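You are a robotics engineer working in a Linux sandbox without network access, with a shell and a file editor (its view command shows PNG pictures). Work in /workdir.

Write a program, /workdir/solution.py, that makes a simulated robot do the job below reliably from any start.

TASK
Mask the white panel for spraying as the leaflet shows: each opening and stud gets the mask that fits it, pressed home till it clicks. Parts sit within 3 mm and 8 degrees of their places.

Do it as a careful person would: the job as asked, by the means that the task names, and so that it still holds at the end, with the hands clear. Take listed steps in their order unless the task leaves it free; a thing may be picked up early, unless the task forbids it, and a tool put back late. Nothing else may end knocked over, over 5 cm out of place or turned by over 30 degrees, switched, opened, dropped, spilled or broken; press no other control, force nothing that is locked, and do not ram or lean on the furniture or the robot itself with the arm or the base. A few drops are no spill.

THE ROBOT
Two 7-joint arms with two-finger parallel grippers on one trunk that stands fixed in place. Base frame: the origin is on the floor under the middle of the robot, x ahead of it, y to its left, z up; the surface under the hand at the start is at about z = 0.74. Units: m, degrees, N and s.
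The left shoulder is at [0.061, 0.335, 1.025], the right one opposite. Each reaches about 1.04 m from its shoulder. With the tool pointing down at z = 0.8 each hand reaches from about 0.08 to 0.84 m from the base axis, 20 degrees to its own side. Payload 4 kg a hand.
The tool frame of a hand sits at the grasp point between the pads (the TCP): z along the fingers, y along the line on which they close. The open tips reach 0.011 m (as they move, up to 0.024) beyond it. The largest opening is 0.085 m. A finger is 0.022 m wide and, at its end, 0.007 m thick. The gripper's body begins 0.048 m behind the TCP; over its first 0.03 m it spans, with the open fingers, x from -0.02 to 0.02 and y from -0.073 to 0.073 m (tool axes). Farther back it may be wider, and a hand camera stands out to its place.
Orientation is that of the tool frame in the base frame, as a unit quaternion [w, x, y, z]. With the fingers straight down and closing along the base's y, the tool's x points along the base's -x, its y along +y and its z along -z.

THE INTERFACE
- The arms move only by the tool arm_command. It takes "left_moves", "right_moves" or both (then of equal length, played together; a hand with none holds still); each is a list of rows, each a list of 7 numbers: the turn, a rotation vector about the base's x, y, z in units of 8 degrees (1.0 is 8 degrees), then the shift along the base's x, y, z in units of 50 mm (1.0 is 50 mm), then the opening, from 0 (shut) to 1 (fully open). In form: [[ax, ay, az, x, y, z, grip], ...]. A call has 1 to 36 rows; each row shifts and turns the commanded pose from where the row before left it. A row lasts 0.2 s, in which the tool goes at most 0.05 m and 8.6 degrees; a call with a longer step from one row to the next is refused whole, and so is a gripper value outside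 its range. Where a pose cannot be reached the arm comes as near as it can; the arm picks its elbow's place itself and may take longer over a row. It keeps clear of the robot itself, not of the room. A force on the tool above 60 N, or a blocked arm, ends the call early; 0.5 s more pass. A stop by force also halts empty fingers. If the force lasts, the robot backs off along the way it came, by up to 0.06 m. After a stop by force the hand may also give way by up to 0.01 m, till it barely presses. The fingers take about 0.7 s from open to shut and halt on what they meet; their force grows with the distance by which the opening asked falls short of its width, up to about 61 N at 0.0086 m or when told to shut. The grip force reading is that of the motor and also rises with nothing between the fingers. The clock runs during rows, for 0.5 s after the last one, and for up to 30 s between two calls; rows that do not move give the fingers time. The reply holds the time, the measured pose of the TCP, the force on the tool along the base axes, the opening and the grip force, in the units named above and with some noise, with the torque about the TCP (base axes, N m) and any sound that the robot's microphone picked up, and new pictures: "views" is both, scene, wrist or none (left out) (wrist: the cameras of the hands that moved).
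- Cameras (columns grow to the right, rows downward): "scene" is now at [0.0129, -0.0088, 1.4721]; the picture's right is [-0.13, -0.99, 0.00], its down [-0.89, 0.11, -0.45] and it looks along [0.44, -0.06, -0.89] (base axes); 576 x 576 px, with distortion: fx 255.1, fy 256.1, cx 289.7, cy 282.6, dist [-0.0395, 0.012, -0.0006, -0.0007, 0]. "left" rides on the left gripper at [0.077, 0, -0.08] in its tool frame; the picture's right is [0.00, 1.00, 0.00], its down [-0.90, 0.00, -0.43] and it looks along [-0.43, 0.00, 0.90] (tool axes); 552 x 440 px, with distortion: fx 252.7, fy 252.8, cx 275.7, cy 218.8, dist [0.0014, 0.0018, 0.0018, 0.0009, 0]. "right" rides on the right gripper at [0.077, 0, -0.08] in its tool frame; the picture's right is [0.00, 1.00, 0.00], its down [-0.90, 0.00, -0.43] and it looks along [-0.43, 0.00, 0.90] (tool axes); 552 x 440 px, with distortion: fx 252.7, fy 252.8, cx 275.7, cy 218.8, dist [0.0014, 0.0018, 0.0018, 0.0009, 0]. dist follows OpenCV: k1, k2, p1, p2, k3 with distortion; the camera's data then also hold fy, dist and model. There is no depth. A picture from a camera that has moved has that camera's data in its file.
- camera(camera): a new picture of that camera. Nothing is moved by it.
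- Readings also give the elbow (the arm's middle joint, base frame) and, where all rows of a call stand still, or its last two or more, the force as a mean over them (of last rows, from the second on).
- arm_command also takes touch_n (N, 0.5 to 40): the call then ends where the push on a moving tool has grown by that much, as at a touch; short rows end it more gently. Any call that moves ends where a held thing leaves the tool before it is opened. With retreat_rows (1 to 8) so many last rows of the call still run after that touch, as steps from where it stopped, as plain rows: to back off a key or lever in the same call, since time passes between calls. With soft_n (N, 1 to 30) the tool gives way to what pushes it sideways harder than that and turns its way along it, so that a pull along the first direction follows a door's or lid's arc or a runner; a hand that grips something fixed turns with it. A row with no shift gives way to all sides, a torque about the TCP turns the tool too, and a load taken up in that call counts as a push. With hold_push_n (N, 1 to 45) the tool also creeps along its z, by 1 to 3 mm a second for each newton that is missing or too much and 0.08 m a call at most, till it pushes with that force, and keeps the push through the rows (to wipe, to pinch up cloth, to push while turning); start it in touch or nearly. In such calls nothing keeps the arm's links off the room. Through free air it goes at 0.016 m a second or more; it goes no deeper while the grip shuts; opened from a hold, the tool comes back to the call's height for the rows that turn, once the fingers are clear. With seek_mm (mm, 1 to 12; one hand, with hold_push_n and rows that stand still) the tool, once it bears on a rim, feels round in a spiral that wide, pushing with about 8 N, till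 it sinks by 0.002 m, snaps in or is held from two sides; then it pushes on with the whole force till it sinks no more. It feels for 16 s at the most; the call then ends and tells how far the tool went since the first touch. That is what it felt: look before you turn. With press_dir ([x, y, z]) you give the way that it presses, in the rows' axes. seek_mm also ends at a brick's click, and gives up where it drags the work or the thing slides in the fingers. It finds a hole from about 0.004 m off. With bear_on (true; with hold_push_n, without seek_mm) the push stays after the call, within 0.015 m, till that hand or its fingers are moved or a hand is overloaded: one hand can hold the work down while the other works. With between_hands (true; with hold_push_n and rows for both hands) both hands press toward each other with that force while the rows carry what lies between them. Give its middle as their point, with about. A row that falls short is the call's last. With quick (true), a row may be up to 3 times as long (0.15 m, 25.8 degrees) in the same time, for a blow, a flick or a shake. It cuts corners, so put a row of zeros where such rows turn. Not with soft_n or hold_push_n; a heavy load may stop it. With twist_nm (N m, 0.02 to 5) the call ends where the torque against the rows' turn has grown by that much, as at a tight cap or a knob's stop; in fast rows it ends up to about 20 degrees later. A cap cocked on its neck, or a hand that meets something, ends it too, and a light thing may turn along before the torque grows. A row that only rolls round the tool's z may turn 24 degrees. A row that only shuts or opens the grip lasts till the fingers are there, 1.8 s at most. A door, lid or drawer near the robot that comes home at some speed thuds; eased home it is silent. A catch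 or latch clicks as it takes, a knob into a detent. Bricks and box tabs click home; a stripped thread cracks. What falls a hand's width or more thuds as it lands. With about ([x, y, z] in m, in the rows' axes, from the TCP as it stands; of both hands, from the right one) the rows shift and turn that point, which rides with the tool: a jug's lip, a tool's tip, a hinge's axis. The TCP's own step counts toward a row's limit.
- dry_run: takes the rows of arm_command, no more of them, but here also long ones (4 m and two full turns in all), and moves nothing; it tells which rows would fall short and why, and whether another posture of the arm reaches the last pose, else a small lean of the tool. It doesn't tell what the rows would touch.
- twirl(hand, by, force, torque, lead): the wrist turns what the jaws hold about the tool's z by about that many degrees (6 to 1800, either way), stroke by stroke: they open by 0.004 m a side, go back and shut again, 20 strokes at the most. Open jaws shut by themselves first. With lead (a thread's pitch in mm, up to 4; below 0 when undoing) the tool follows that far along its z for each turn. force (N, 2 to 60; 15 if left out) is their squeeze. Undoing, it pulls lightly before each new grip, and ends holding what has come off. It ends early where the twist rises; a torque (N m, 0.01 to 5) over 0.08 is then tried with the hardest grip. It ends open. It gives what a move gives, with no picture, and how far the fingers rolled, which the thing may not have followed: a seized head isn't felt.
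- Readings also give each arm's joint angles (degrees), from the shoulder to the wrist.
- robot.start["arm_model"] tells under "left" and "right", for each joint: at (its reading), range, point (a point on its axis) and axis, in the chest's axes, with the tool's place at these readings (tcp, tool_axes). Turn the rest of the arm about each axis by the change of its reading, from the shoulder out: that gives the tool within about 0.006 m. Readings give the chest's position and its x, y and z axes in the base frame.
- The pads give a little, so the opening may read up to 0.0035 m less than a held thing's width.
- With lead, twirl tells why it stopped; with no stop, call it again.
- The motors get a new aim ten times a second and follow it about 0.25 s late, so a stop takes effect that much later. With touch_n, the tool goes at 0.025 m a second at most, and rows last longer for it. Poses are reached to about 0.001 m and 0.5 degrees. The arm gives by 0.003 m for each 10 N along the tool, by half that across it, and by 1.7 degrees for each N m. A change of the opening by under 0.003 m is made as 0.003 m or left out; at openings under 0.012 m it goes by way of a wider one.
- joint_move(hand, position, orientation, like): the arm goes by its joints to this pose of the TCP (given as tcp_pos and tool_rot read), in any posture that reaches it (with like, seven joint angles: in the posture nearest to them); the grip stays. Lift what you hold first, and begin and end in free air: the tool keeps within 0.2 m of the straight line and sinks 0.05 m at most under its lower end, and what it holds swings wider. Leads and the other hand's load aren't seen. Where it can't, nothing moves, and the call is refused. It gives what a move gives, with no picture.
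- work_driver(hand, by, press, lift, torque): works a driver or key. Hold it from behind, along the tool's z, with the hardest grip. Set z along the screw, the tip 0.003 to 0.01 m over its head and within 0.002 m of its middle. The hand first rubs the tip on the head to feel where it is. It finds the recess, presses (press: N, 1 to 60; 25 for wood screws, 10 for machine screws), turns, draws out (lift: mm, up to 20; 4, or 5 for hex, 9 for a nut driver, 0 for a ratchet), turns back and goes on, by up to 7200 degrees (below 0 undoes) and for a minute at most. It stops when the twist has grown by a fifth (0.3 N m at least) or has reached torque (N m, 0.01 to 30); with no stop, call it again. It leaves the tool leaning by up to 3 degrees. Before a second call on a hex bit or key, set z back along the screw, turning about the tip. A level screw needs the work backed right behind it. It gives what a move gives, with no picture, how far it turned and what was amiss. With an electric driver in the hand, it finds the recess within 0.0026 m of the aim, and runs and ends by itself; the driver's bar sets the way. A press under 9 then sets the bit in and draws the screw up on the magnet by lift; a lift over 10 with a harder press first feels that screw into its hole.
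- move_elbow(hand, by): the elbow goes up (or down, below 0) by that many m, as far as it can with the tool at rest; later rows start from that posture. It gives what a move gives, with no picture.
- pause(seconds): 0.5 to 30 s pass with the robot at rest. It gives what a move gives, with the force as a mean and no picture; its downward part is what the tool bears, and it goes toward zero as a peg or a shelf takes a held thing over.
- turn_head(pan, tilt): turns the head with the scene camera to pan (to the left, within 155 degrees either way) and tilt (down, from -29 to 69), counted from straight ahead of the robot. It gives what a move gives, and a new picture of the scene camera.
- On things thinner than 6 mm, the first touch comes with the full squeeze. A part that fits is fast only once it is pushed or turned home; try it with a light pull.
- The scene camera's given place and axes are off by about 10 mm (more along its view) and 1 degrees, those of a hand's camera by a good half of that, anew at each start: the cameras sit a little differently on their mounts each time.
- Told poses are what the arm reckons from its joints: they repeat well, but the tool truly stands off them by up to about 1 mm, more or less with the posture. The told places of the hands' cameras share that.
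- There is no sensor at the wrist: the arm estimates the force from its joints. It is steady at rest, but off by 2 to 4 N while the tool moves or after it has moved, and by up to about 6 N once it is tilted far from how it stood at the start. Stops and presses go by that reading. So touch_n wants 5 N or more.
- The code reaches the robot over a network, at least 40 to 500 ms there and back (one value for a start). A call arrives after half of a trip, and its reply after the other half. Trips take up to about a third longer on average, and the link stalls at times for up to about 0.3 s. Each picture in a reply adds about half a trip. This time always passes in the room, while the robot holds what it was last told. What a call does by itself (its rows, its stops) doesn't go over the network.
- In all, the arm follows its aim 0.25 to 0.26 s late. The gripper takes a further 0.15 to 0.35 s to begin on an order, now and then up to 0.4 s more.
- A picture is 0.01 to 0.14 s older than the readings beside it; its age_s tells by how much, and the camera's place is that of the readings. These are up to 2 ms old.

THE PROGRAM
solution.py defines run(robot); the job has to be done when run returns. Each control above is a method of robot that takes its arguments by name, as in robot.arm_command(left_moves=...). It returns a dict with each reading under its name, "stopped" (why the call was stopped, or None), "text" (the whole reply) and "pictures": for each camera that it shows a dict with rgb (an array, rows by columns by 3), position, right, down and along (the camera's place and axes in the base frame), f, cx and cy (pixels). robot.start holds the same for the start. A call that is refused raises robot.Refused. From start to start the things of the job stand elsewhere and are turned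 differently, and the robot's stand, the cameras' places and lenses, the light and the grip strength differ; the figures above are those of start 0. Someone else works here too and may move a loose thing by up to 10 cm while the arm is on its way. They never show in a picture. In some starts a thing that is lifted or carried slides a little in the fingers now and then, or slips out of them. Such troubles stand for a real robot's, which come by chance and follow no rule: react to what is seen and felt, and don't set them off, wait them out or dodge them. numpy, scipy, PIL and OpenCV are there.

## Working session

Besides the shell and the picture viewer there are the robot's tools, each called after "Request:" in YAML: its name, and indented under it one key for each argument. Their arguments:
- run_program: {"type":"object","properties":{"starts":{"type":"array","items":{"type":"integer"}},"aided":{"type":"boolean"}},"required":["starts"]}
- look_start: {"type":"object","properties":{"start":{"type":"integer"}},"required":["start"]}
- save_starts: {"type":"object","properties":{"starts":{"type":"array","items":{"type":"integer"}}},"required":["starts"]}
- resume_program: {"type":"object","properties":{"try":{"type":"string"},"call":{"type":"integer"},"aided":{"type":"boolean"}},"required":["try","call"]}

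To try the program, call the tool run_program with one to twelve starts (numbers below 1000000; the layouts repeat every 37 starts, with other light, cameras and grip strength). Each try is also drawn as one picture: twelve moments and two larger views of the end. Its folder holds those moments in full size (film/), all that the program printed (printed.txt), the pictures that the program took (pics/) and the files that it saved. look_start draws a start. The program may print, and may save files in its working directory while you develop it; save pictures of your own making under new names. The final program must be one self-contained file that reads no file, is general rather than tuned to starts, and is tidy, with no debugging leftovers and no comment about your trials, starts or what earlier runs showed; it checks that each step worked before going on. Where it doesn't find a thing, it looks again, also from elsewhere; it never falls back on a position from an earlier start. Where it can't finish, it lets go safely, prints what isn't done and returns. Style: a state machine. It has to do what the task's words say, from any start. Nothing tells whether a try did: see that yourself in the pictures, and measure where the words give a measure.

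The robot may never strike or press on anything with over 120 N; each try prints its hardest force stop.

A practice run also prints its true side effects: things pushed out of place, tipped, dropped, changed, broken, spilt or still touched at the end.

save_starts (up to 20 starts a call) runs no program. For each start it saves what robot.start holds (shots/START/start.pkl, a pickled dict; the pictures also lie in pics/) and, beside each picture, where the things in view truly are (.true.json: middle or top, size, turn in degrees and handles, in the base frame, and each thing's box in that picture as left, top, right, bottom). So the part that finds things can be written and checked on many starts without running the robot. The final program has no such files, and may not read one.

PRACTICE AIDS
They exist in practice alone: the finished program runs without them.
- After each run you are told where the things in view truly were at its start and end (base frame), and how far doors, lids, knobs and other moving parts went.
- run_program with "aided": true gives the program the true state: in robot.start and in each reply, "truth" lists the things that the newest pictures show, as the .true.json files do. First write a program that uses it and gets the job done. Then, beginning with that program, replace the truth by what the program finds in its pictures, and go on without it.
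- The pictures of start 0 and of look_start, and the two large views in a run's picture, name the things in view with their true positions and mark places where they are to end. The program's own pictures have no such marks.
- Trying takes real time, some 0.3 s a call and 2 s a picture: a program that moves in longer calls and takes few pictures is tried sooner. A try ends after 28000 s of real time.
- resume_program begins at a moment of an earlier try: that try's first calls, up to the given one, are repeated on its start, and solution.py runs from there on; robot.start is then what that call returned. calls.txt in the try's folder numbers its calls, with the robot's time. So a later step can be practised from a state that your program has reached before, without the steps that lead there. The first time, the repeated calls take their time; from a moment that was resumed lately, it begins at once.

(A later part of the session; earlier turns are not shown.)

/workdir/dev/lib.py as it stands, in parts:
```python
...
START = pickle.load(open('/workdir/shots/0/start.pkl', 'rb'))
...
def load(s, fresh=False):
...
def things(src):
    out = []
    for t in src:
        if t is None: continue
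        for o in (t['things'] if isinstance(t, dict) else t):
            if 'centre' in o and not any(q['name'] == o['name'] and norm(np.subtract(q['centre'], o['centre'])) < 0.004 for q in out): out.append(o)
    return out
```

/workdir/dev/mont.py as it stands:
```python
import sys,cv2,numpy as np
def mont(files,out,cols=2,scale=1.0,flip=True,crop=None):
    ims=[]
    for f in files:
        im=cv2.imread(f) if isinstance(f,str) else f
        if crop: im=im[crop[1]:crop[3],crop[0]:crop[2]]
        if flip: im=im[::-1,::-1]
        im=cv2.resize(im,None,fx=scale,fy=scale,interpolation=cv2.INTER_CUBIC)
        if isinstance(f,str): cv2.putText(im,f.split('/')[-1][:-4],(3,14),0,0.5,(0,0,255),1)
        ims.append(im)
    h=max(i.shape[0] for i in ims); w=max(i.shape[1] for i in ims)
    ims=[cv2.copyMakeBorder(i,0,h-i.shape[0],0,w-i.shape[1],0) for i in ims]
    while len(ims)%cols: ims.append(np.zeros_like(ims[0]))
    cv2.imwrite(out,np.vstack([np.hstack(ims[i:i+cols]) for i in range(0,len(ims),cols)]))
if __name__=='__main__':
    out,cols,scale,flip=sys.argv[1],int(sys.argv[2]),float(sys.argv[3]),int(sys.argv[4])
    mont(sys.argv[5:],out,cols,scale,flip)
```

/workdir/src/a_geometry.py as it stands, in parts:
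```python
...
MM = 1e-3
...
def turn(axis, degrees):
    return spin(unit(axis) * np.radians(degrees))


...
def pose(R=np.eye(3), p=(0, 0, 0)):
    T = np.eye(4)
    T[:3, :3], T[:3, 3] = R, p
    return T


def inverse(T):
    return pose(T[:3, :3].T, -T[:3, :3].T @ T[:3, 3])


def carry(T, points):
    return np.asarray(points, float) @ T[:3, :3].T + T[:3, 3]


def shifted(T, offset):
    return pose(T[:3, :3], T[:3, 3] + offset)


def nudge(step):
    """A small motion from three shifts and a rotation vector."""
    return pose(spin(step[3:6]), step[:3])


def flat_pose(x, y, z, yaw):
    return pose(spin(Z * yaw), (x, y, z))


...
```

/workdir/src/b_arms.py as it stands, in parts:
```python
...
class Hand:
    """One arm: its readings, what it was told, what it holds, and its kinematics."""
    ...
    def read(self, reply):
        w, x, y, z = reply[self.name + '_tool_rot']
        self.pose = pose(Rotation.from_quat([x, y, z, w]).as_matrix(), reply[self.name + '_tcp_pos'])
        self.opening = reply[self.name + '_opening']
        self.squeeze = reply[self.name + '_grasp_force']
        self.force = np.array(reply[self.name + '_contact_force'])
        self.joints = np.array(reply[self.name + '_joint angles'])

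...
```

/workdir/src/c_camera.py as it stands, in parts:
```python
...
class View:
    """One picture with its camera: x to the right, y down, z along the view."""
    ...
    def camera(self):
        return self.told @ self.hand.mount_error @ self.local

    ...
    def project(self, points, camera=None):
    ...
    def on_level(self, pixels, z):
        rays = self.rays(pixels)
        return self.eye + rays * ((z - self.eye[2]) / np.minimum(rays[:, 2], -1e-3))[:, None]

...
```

```bash
cd /workdir; cat dev/cam.py | head -60; cat dev/o1.py | head -30; ls /tmp/x.npy /tmp/cal*.pkl
```

```text
import numpy as np, cv2, pickle
from scipy.spatial.transform import Rotation as Rot
from scipy.ndimage import map_coordinates
def rotv(w): return Rot.from_rotvec(w).as_matrix()
class View:
    def __init__(s, pic, name):
        s.name=name; s.rgb=pic['rgb']; s.p0=np.array(pic['position'],float)
        M=np.array([pic['right'],pic['down'],pic['along']],float).T
        u,_,vt=np.linalg.svd(M); s.R0=u@vt
        s.f=np.array([pic['f'],pic.get('fy',pic['f'])]); s.c=np.array([pic['cx'],pic['cy']]); s.dist=np.array(pic.get('dist',[0]*5),float)
        s.set(np.zeros(6))
    def set(s,d):
        s.p=s.p0+s.R0@d[:3]; s.R=s.R0@rotv(d[3:6]); return s
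    def proj(s,P):
        Q=(np.asarray(P,float)-s.p)@s.R
        x=Q[...,0]/Q[...,2]; y=Q[...,1]/Q[...,2]
        k1,k2,p1,p2,k3=s.dist; r2=x*x+y*y; k=1+r2*(k1+r2*(k2+r2*k3))
        return np.stack([x*k+2*p1*x*y+p2*(r2+2*x*x), y*k+p1*(r2+2*y*y)+2*p2*x*y],-1)*s.f+s.c
    def ray(s,uv):
        K=np.array([[s.f[0],0,s.c[0]],[0,s.f[1],s.c[1]],[0,0,1]])
        n=cv2.undistortPoints(np.asarray(uv,float).reshape(-1,1,2),K,s.dist).reshape(-1,2)
        return np.c_[n,np.ones(len(n))]@s.R.T
    def onz(s,uv,z):
        r=s.ray(uv); return s.p+r*((z-s.p[2])/r[:,2])[:,None]
    def ortho(s,x0,x1,y0,y1,z,res):
        X,Y=np.meshgrid(np.arange(x1,x0,-res),np.arange(y1,y0,-res),indexing='ij')
        uv=s.proj(np.stack([X,Y,np.full_like(X,z)],-1)).astype(np.float32)
        return cv2.remap(s.rgb,uv[...,0],uv[...,1],cv2.INTER_CUBIC)
def load(path):
    L=pickle.load(open(path,'rb')); V=[]
    for t,r in L:
        for h,p in r['pictures'].items():
            v=View(p,h); v.tag=t; v.r=r; V.append(v)
    return V
import sys; sys.path.insert(0,'dev')
from cam import *
from mont import mont
np.set_printoptions(suppress=True,linewidth=170)
V=load('runs/004_start2/log.pkl'); x=np.load('/tmp/x.npy')
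for v in V: v.set(x[:6] if v.name=='right' else x[6:12])
c,s=np.cos(x[15]),np.sin(x[15]); RP=np.array([[c,-s,0],[s,c,0],[0,0,1]]); OP=np.array([x[12],x[13],0.74])
def ortho(v,x0,x1,y0,y1,z,res):
    X,Y=np.meshgrid(np.arange(x1,x0,-res),np.arange(y1,y0,-res),indexing='ij')
    P=np.stack([X,Y,np.full_like(X,z)],-1)/1000@RP.T+OP
    uv=v.proj(P).astype(np.float32); uv[((P-v.p)@v.R[:,2])<0.02]=-9
    im=cv2.remap(v.rgb,uv[...,0],uv[...,1],cv2.INTER_CUBIC)[...,::-1].copy()
    st=10 if res<0.3 else 20 if res<0.7 else 50
    for a in range(int(np.ceil(x0/st)*st),int(x1),st):
        r=min(im.shape[0]-1,int(round((x1-a)/res))); im[r,::4]=(0,0,255); cv2.putText(im,str(a),(0,r),0,0.35,(255,255,0),1)
    for a in range(int(np.ceil(y0/st)*st),int(y1),st):
        r=min(im.shape[1]-1,int(round((y1-a)/res))); im[::4,r]=(0,0,255); cv2.putText(im,str(a),(r,10),0,0.35,(255,255,0),1)
    return im
if __name__=='__main__':
    mont([ortho(V[i],-65,10,-80,0,z,0.2) for z in (42,56) for i in (1,2,10,11)],'pics/m1.png',4,1,False)
    mont([ortho(V[24],-100,110,-300,-110,14,0.35),ortho(V[27],-100,110,-300,-110,14,0.35),ortho(V[35],-100,110,110,300,14,0.35),ortho(V[38],-100,110,110,300,14,0.35)],'pics/m2.png',2,1,False)
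/tmp/cal0.pkl
/tmp/cal1.pkl
/tmp/cal10.pkl
/tmp/cal14.pkl
/tmp/cal15.pkl
/tmp/cal16.pkl
/tmp/cal2.pkl
/tmp/cal3.pkl
/tmp/cal4.pkl
/tmp/cal5.pkl
/tmp/cal6.pkl
/tmp/cal8.pkl
/tmp/x.npy
```

```bash
cd /workdir; cat >> dev/lib.py <<'E'
def load_log(path):
    hands = {n: Hand(n, START) for n in ('left', 'right')}
    views = []
    for t, r in pickle.load(open(path, 'rb')):
        for h, p in r['pictures'].items():
            if h == 'scene': continue
            if h + '_tcp_pos' in r: hands[h].read(r)
            views.append(View(p, hands[h])); views[-1].tag = t
    return views, hands
def load4():
    views, hands = load_log('/workdir/runs/004_start2/log.pkl'); x = np.load('/tmp/x.npy')
    hands['right'].mount_error, hands['left'].mount_error = nudge(x[:6]), nudge(x[6:12])
    return views, flat_pose(*x[12:16]), hands
def wire(im, v, T, box, s=1, col=(0, 0, 255), off=(0, 0)):
    c = np.array(list(itertools.product(*np.array(box).reshape(2, 3).T)))
    for i in range(8):
        for j in range(i):
            if bin(i ^ j).count('1') == 1:
                P = carry(T, np.linspace(c[i], c[j], 8))
                if ((P - v.eye) @ v.camera[:3, 2]).min() < 0.02: continue
                uv = (v.project(P) - off + 0.5) * s - 0.5
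                cv2.polylines(im, [np.round(uv * 8).astype(np.int32)], False, col, 1, cv2.LINE_AA, 3)
def zoom(v, centre, half, s):
    u = np.round(v.project(centre) - half).astype(int)
    im = cv2.warpAffine(v.rgb[..., ::-1].copy(), np.array([[s, 0, (0.5 - u[0]) * s - 0.5], [0, s, (0.5 - u[1]) * s - 0.5]], float), (int(2 * half * s),) * 2, flags=cv2.INTER_CUBIC)
    return im, u
E
cp /tmp/x.npy dev/x4.npy; sed -i "s#/tmp/x.npy#/workdir/dev/x4.npy#" dev/lib.py
cat > dev/w1.py <<'E'
import sys; sys.path.insert(0,'dev')
from lib import *
views,panel,h,t=load(4)
T=shifted(panel,-0.042*Z)
B=[(-75,-130,0,75,130,12),(-65,-110,12,65,110,42),(-14,111,12,14,128,26),(-14,-128,12,14,-111,26),(-125,170,0,75,280,14),(-125,-280,0,75,-170,14),(5,-508,0,45,-412,14),(-110,-435,0,-60,-385,16),(-105,-510,0,-65,-470,36),(-128,443,0,-52,477,30)]
ims=[]
for i,c,half in ((6,(0,120,20),70),(7,(0,-120,20),70),(8,(0,120,20),70),(9,(0,-120,20),70),(10,(0,-120,20),70),(3,(-50,-225,14),70),(9,(-50,-225,14),70),(7,(-50,-225,14),70),(3,(0,-450,14),70),(7,(-30,-450,14),70),(9,(-85,-450,14),70),(6,(-85,450,14),70)):
    v=views[i]; im,u=zoom(v,carry(T,np.array(c)*MM),half,3)
    for b in B: wire(im,v,T,np.array(b)*MM,3,off=u)
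    ims.append(im)
mont(ims,'/tmp/m.png',4,1)
E
python3 dev/w1.py
```

```text
(no output)
```

View /tmp/m.png

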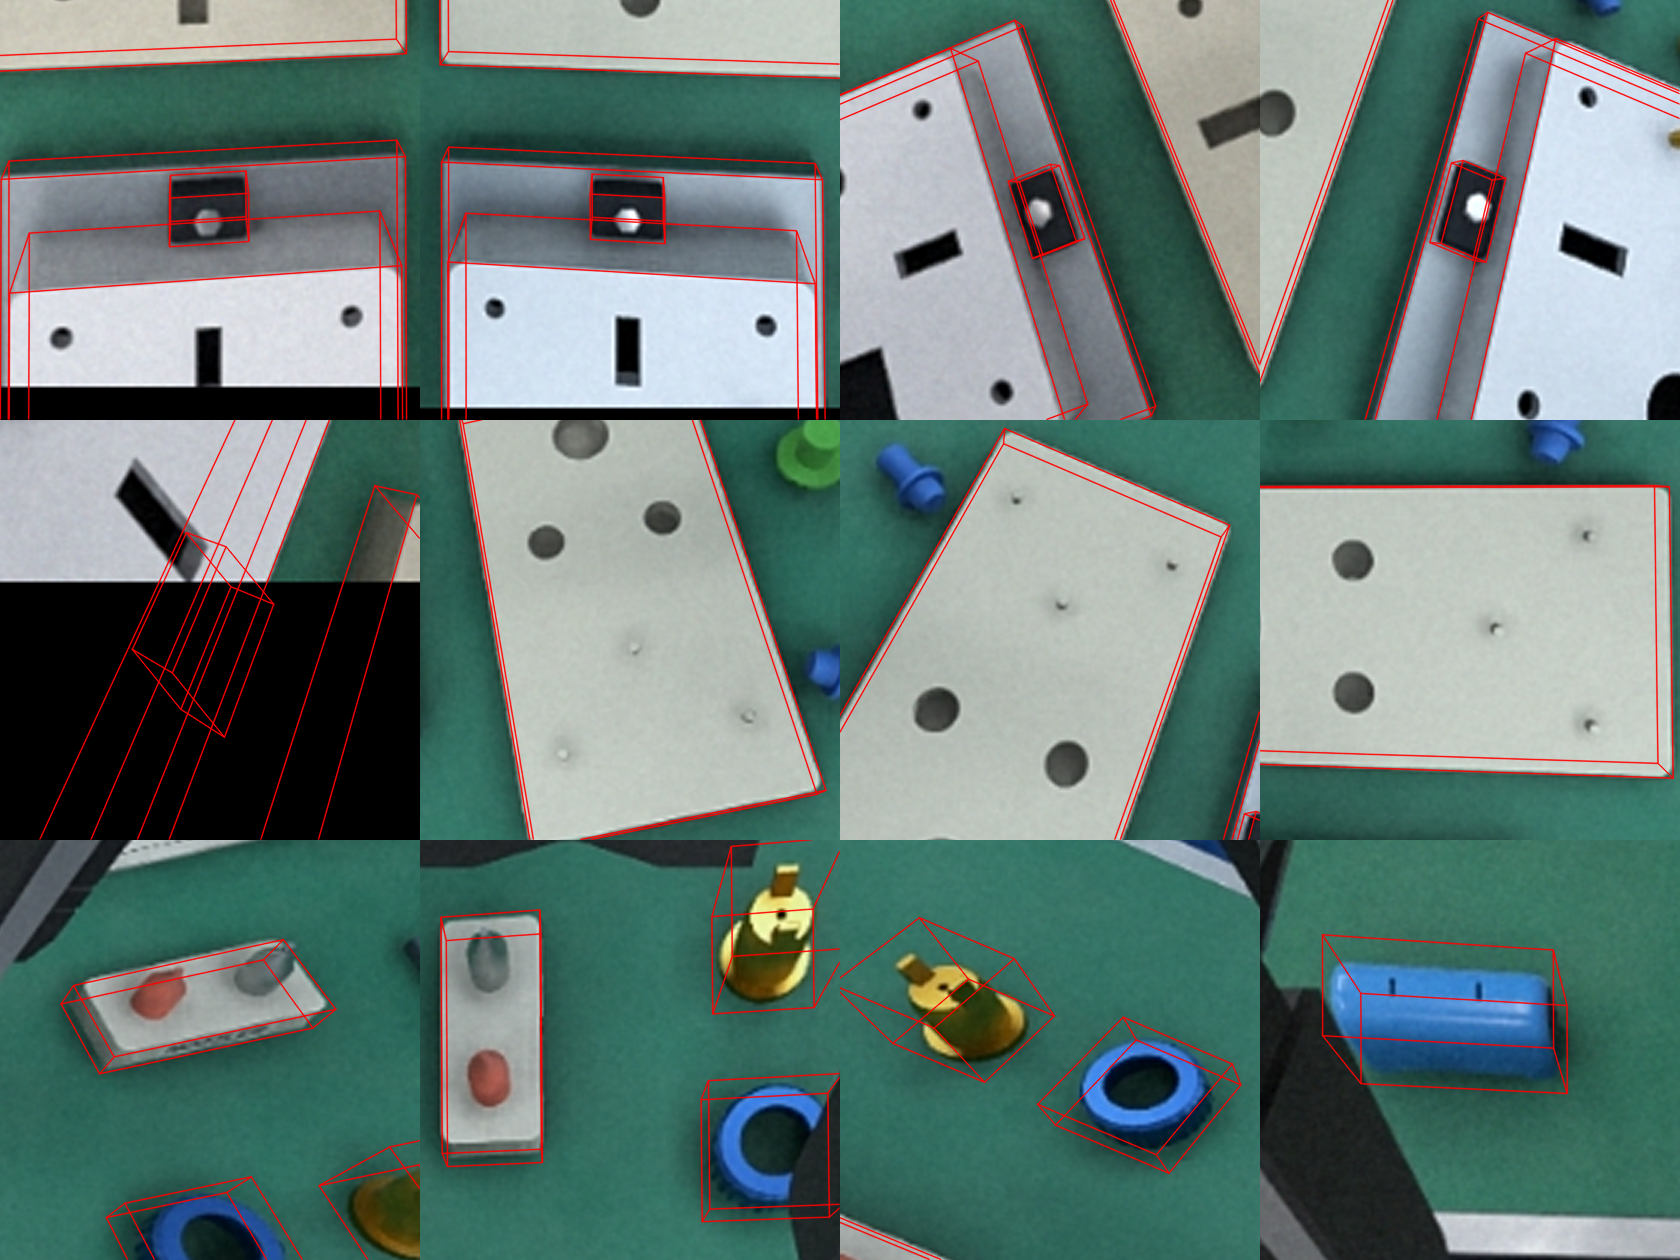

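```bash
cd /workdir; cat > dev/w2.py <<'E'
import sys; sys.path.insert(0,'dev')
from lib import *
views,panel,h,t=load(4)
T=shifted(panel,-0.042*Z)
for i,pts in ((7,((236,209),(327,116),(330,305))),(9,((222,185),(177,79),(332,146))),(3,((215,229),(143,334),(329,297)))):
    v=views[i]; im,u=zoom(v,carry(T,np.array((-50,-225,14))*MM),70,3)
    uv=(419-np.array(pts)+0.5)/3-0.5+u
    print((carry(inverse(T),v.on_level(uv,T[2,3]+0.014))/MM)[:,:2].round(1).tolist(), (carry(inverse(T),v.eye)/MM).round())
ims=[]
for s,idx in ((4,(0,4,5)),(2,(0,4,7))):
    views,panel,h,t=load(s)
    o=[o for o in things(t) if o['name']=='leaflet' and abs(o['centre'][1]-panel[1,3])<0.2][0]; print(o)
    L=pose(turn(Z,o['yaw']+90),np.array(o['centre'])*(1,1,0)+0.74*Z)
    for i in idx:
        v=views[i]; im=v.rgb[...,::-1].copy()
        wire(im,v,L,np.array((-96.5,-210,0,96.5,210,265))*MM)
        for top,col in ((60,(255,0,0)),(96,(0,255,0))):
            for y in (-210,210):
                uv=v.project(carry(L,np.linspace((-96.5,y,0),(top,y,265),10)*MM)); cv2.polylines(im,[uv.round().astype(np.int32)],False,col,1)
        ims.append(im)
mont(ims,'/tmp/m.png',3,1)
E
python3 dev/w2.py
```

```text
[[-60.4, -225.0], [-94.8, -261.0], [-95.1, -189.0]] [  -3. -291.  315.]
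[[-60.6, -223.8], [-95.8, -260.1], [-95.4, -187.6]] [  37. -213.  315.]
[[-59.5, -225.1], [-94.2, -188.3], [-94.5, -261.2]] [-141. -200.  318.]Traceback (most recent call last):
  File "/workdir/dev/w2.py", line 12, in <module>
    o=[o for o in things(t) if o['name']=='leaflet' and abs(o['centre'][1]-panel[1,3])<0.2][0]; print(o)
      ~~~~~~~~~~~~~~~~~~~~~~~~~~~~~~~~~~~~~~~~~~~~~~~~~~~~~~~~~~~~~~~~~~~~~~~~~~~~~~~~~~~~~^^^
IndexError: list index out of range
```

```bash
cd /workdir; sed -i 's/((4,(0,4,5)),(2,(0,4,7)))/((5,(0,4,5)),(2,(0,4,7)))/' dev/w2.py; python3 dev/w2.py | tail -2; python3 - <<'E'
import sys; sys.path.insert(0,'dev')
from lib import *
for s in (1,2,3,5,6,8,10,14,15,16):
    views,panel,h,t=load(s)
    print(s,[(o['name'],(np.array(o['centre'])-panel[:3,3]).round(3).tolist(),o['size'],o['yaw']) for o in things(t) if 'leaflet' in o['name']])
print([(o['name'],(np.array(o['centre'])-panel[:3,3]).round(3).tolist(),o['size'],o['yaw']) for o in things(t) if 'mask' not in o['name'] and 'mailer' not in o['name']])
E
```

```text
{'name': 'leaflet', 'centre': [0.784, 0.0, 0.873], 'size': [0.42, 0.193, 0.265], 'yaw': -90.0, 'tilt': 0, 'foot_top_z': [0.74, 1.005]}
{'name': 'leaflet', 'centre': [0.789, -0.145, 0.873], 'size': [0.42, 0.193, 0.265], 'yaw': -90.0, 'tilt': 0, 'foot_top_z': [0.74, 1.005]}
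1 [('leaflet', [0.196, 0.068, 0.091], [0.42, 0.193, 0.265], -93.0)]
2 [('leaflet', [0.214, -0.045, 0.09], [0.42, 0.193, 0.265], -90.0)]
3 [('leaflet', [0.206, 0.008, 0.09], [0.42, 0.193, 0.265], -91.0)]
5 [('leaflet', [0.209, -0.001, 0.089], [0.42, 0.193, 0.265], -90.0)]
6 [('leaflet', [0.209, -0.002, 0.091], [0.42, 0.193, 0.265], -90.0)]
8 [('leaflet', [0.196, -0.017, 0.091], [0.42, 0.193, 0.265], -90.0)]
10 [('leaflet', [0.21, -0.0, 0.091], [0.42, 0.193, 0.265], -90.0)]
14 [('leaflet', [0.209, 0.0, 0.09], [0.42, 0.193, 0.265], -90.0)]
15 [('leaflet', [0.208, -0.0, 0.093], [0.42, 0.193, 0.265], -90.0)]
16 [('leaflet', [0.193, 0.02, 0.091], [0.42, 0.193, 0.265], -91.0)]
[('retaining ring', [-0.085, -0.409, -0.034], [0.045, 0.045, 0.017], 90.0), ('sample cover', [-0.09, 0.461, -0.027], [0.072, 0.025, 0.031], 0.0), ('air cap', [-0.085, -0.489, -0.024], [0.034, 0.034, 0.036], -90.0), ('clogged nozzle', [0.025, -0.436, -0.02], [0.016, 0.016, 0.035], 90.0), ('new nozzle', [0.025, -0.482, -0.02], [0.016, 0.016, 0.035], 90.0), ('leaflet', [0.193, 0.02, 0.091], [0.42, 0.193, 0.265], -91.0)]
```

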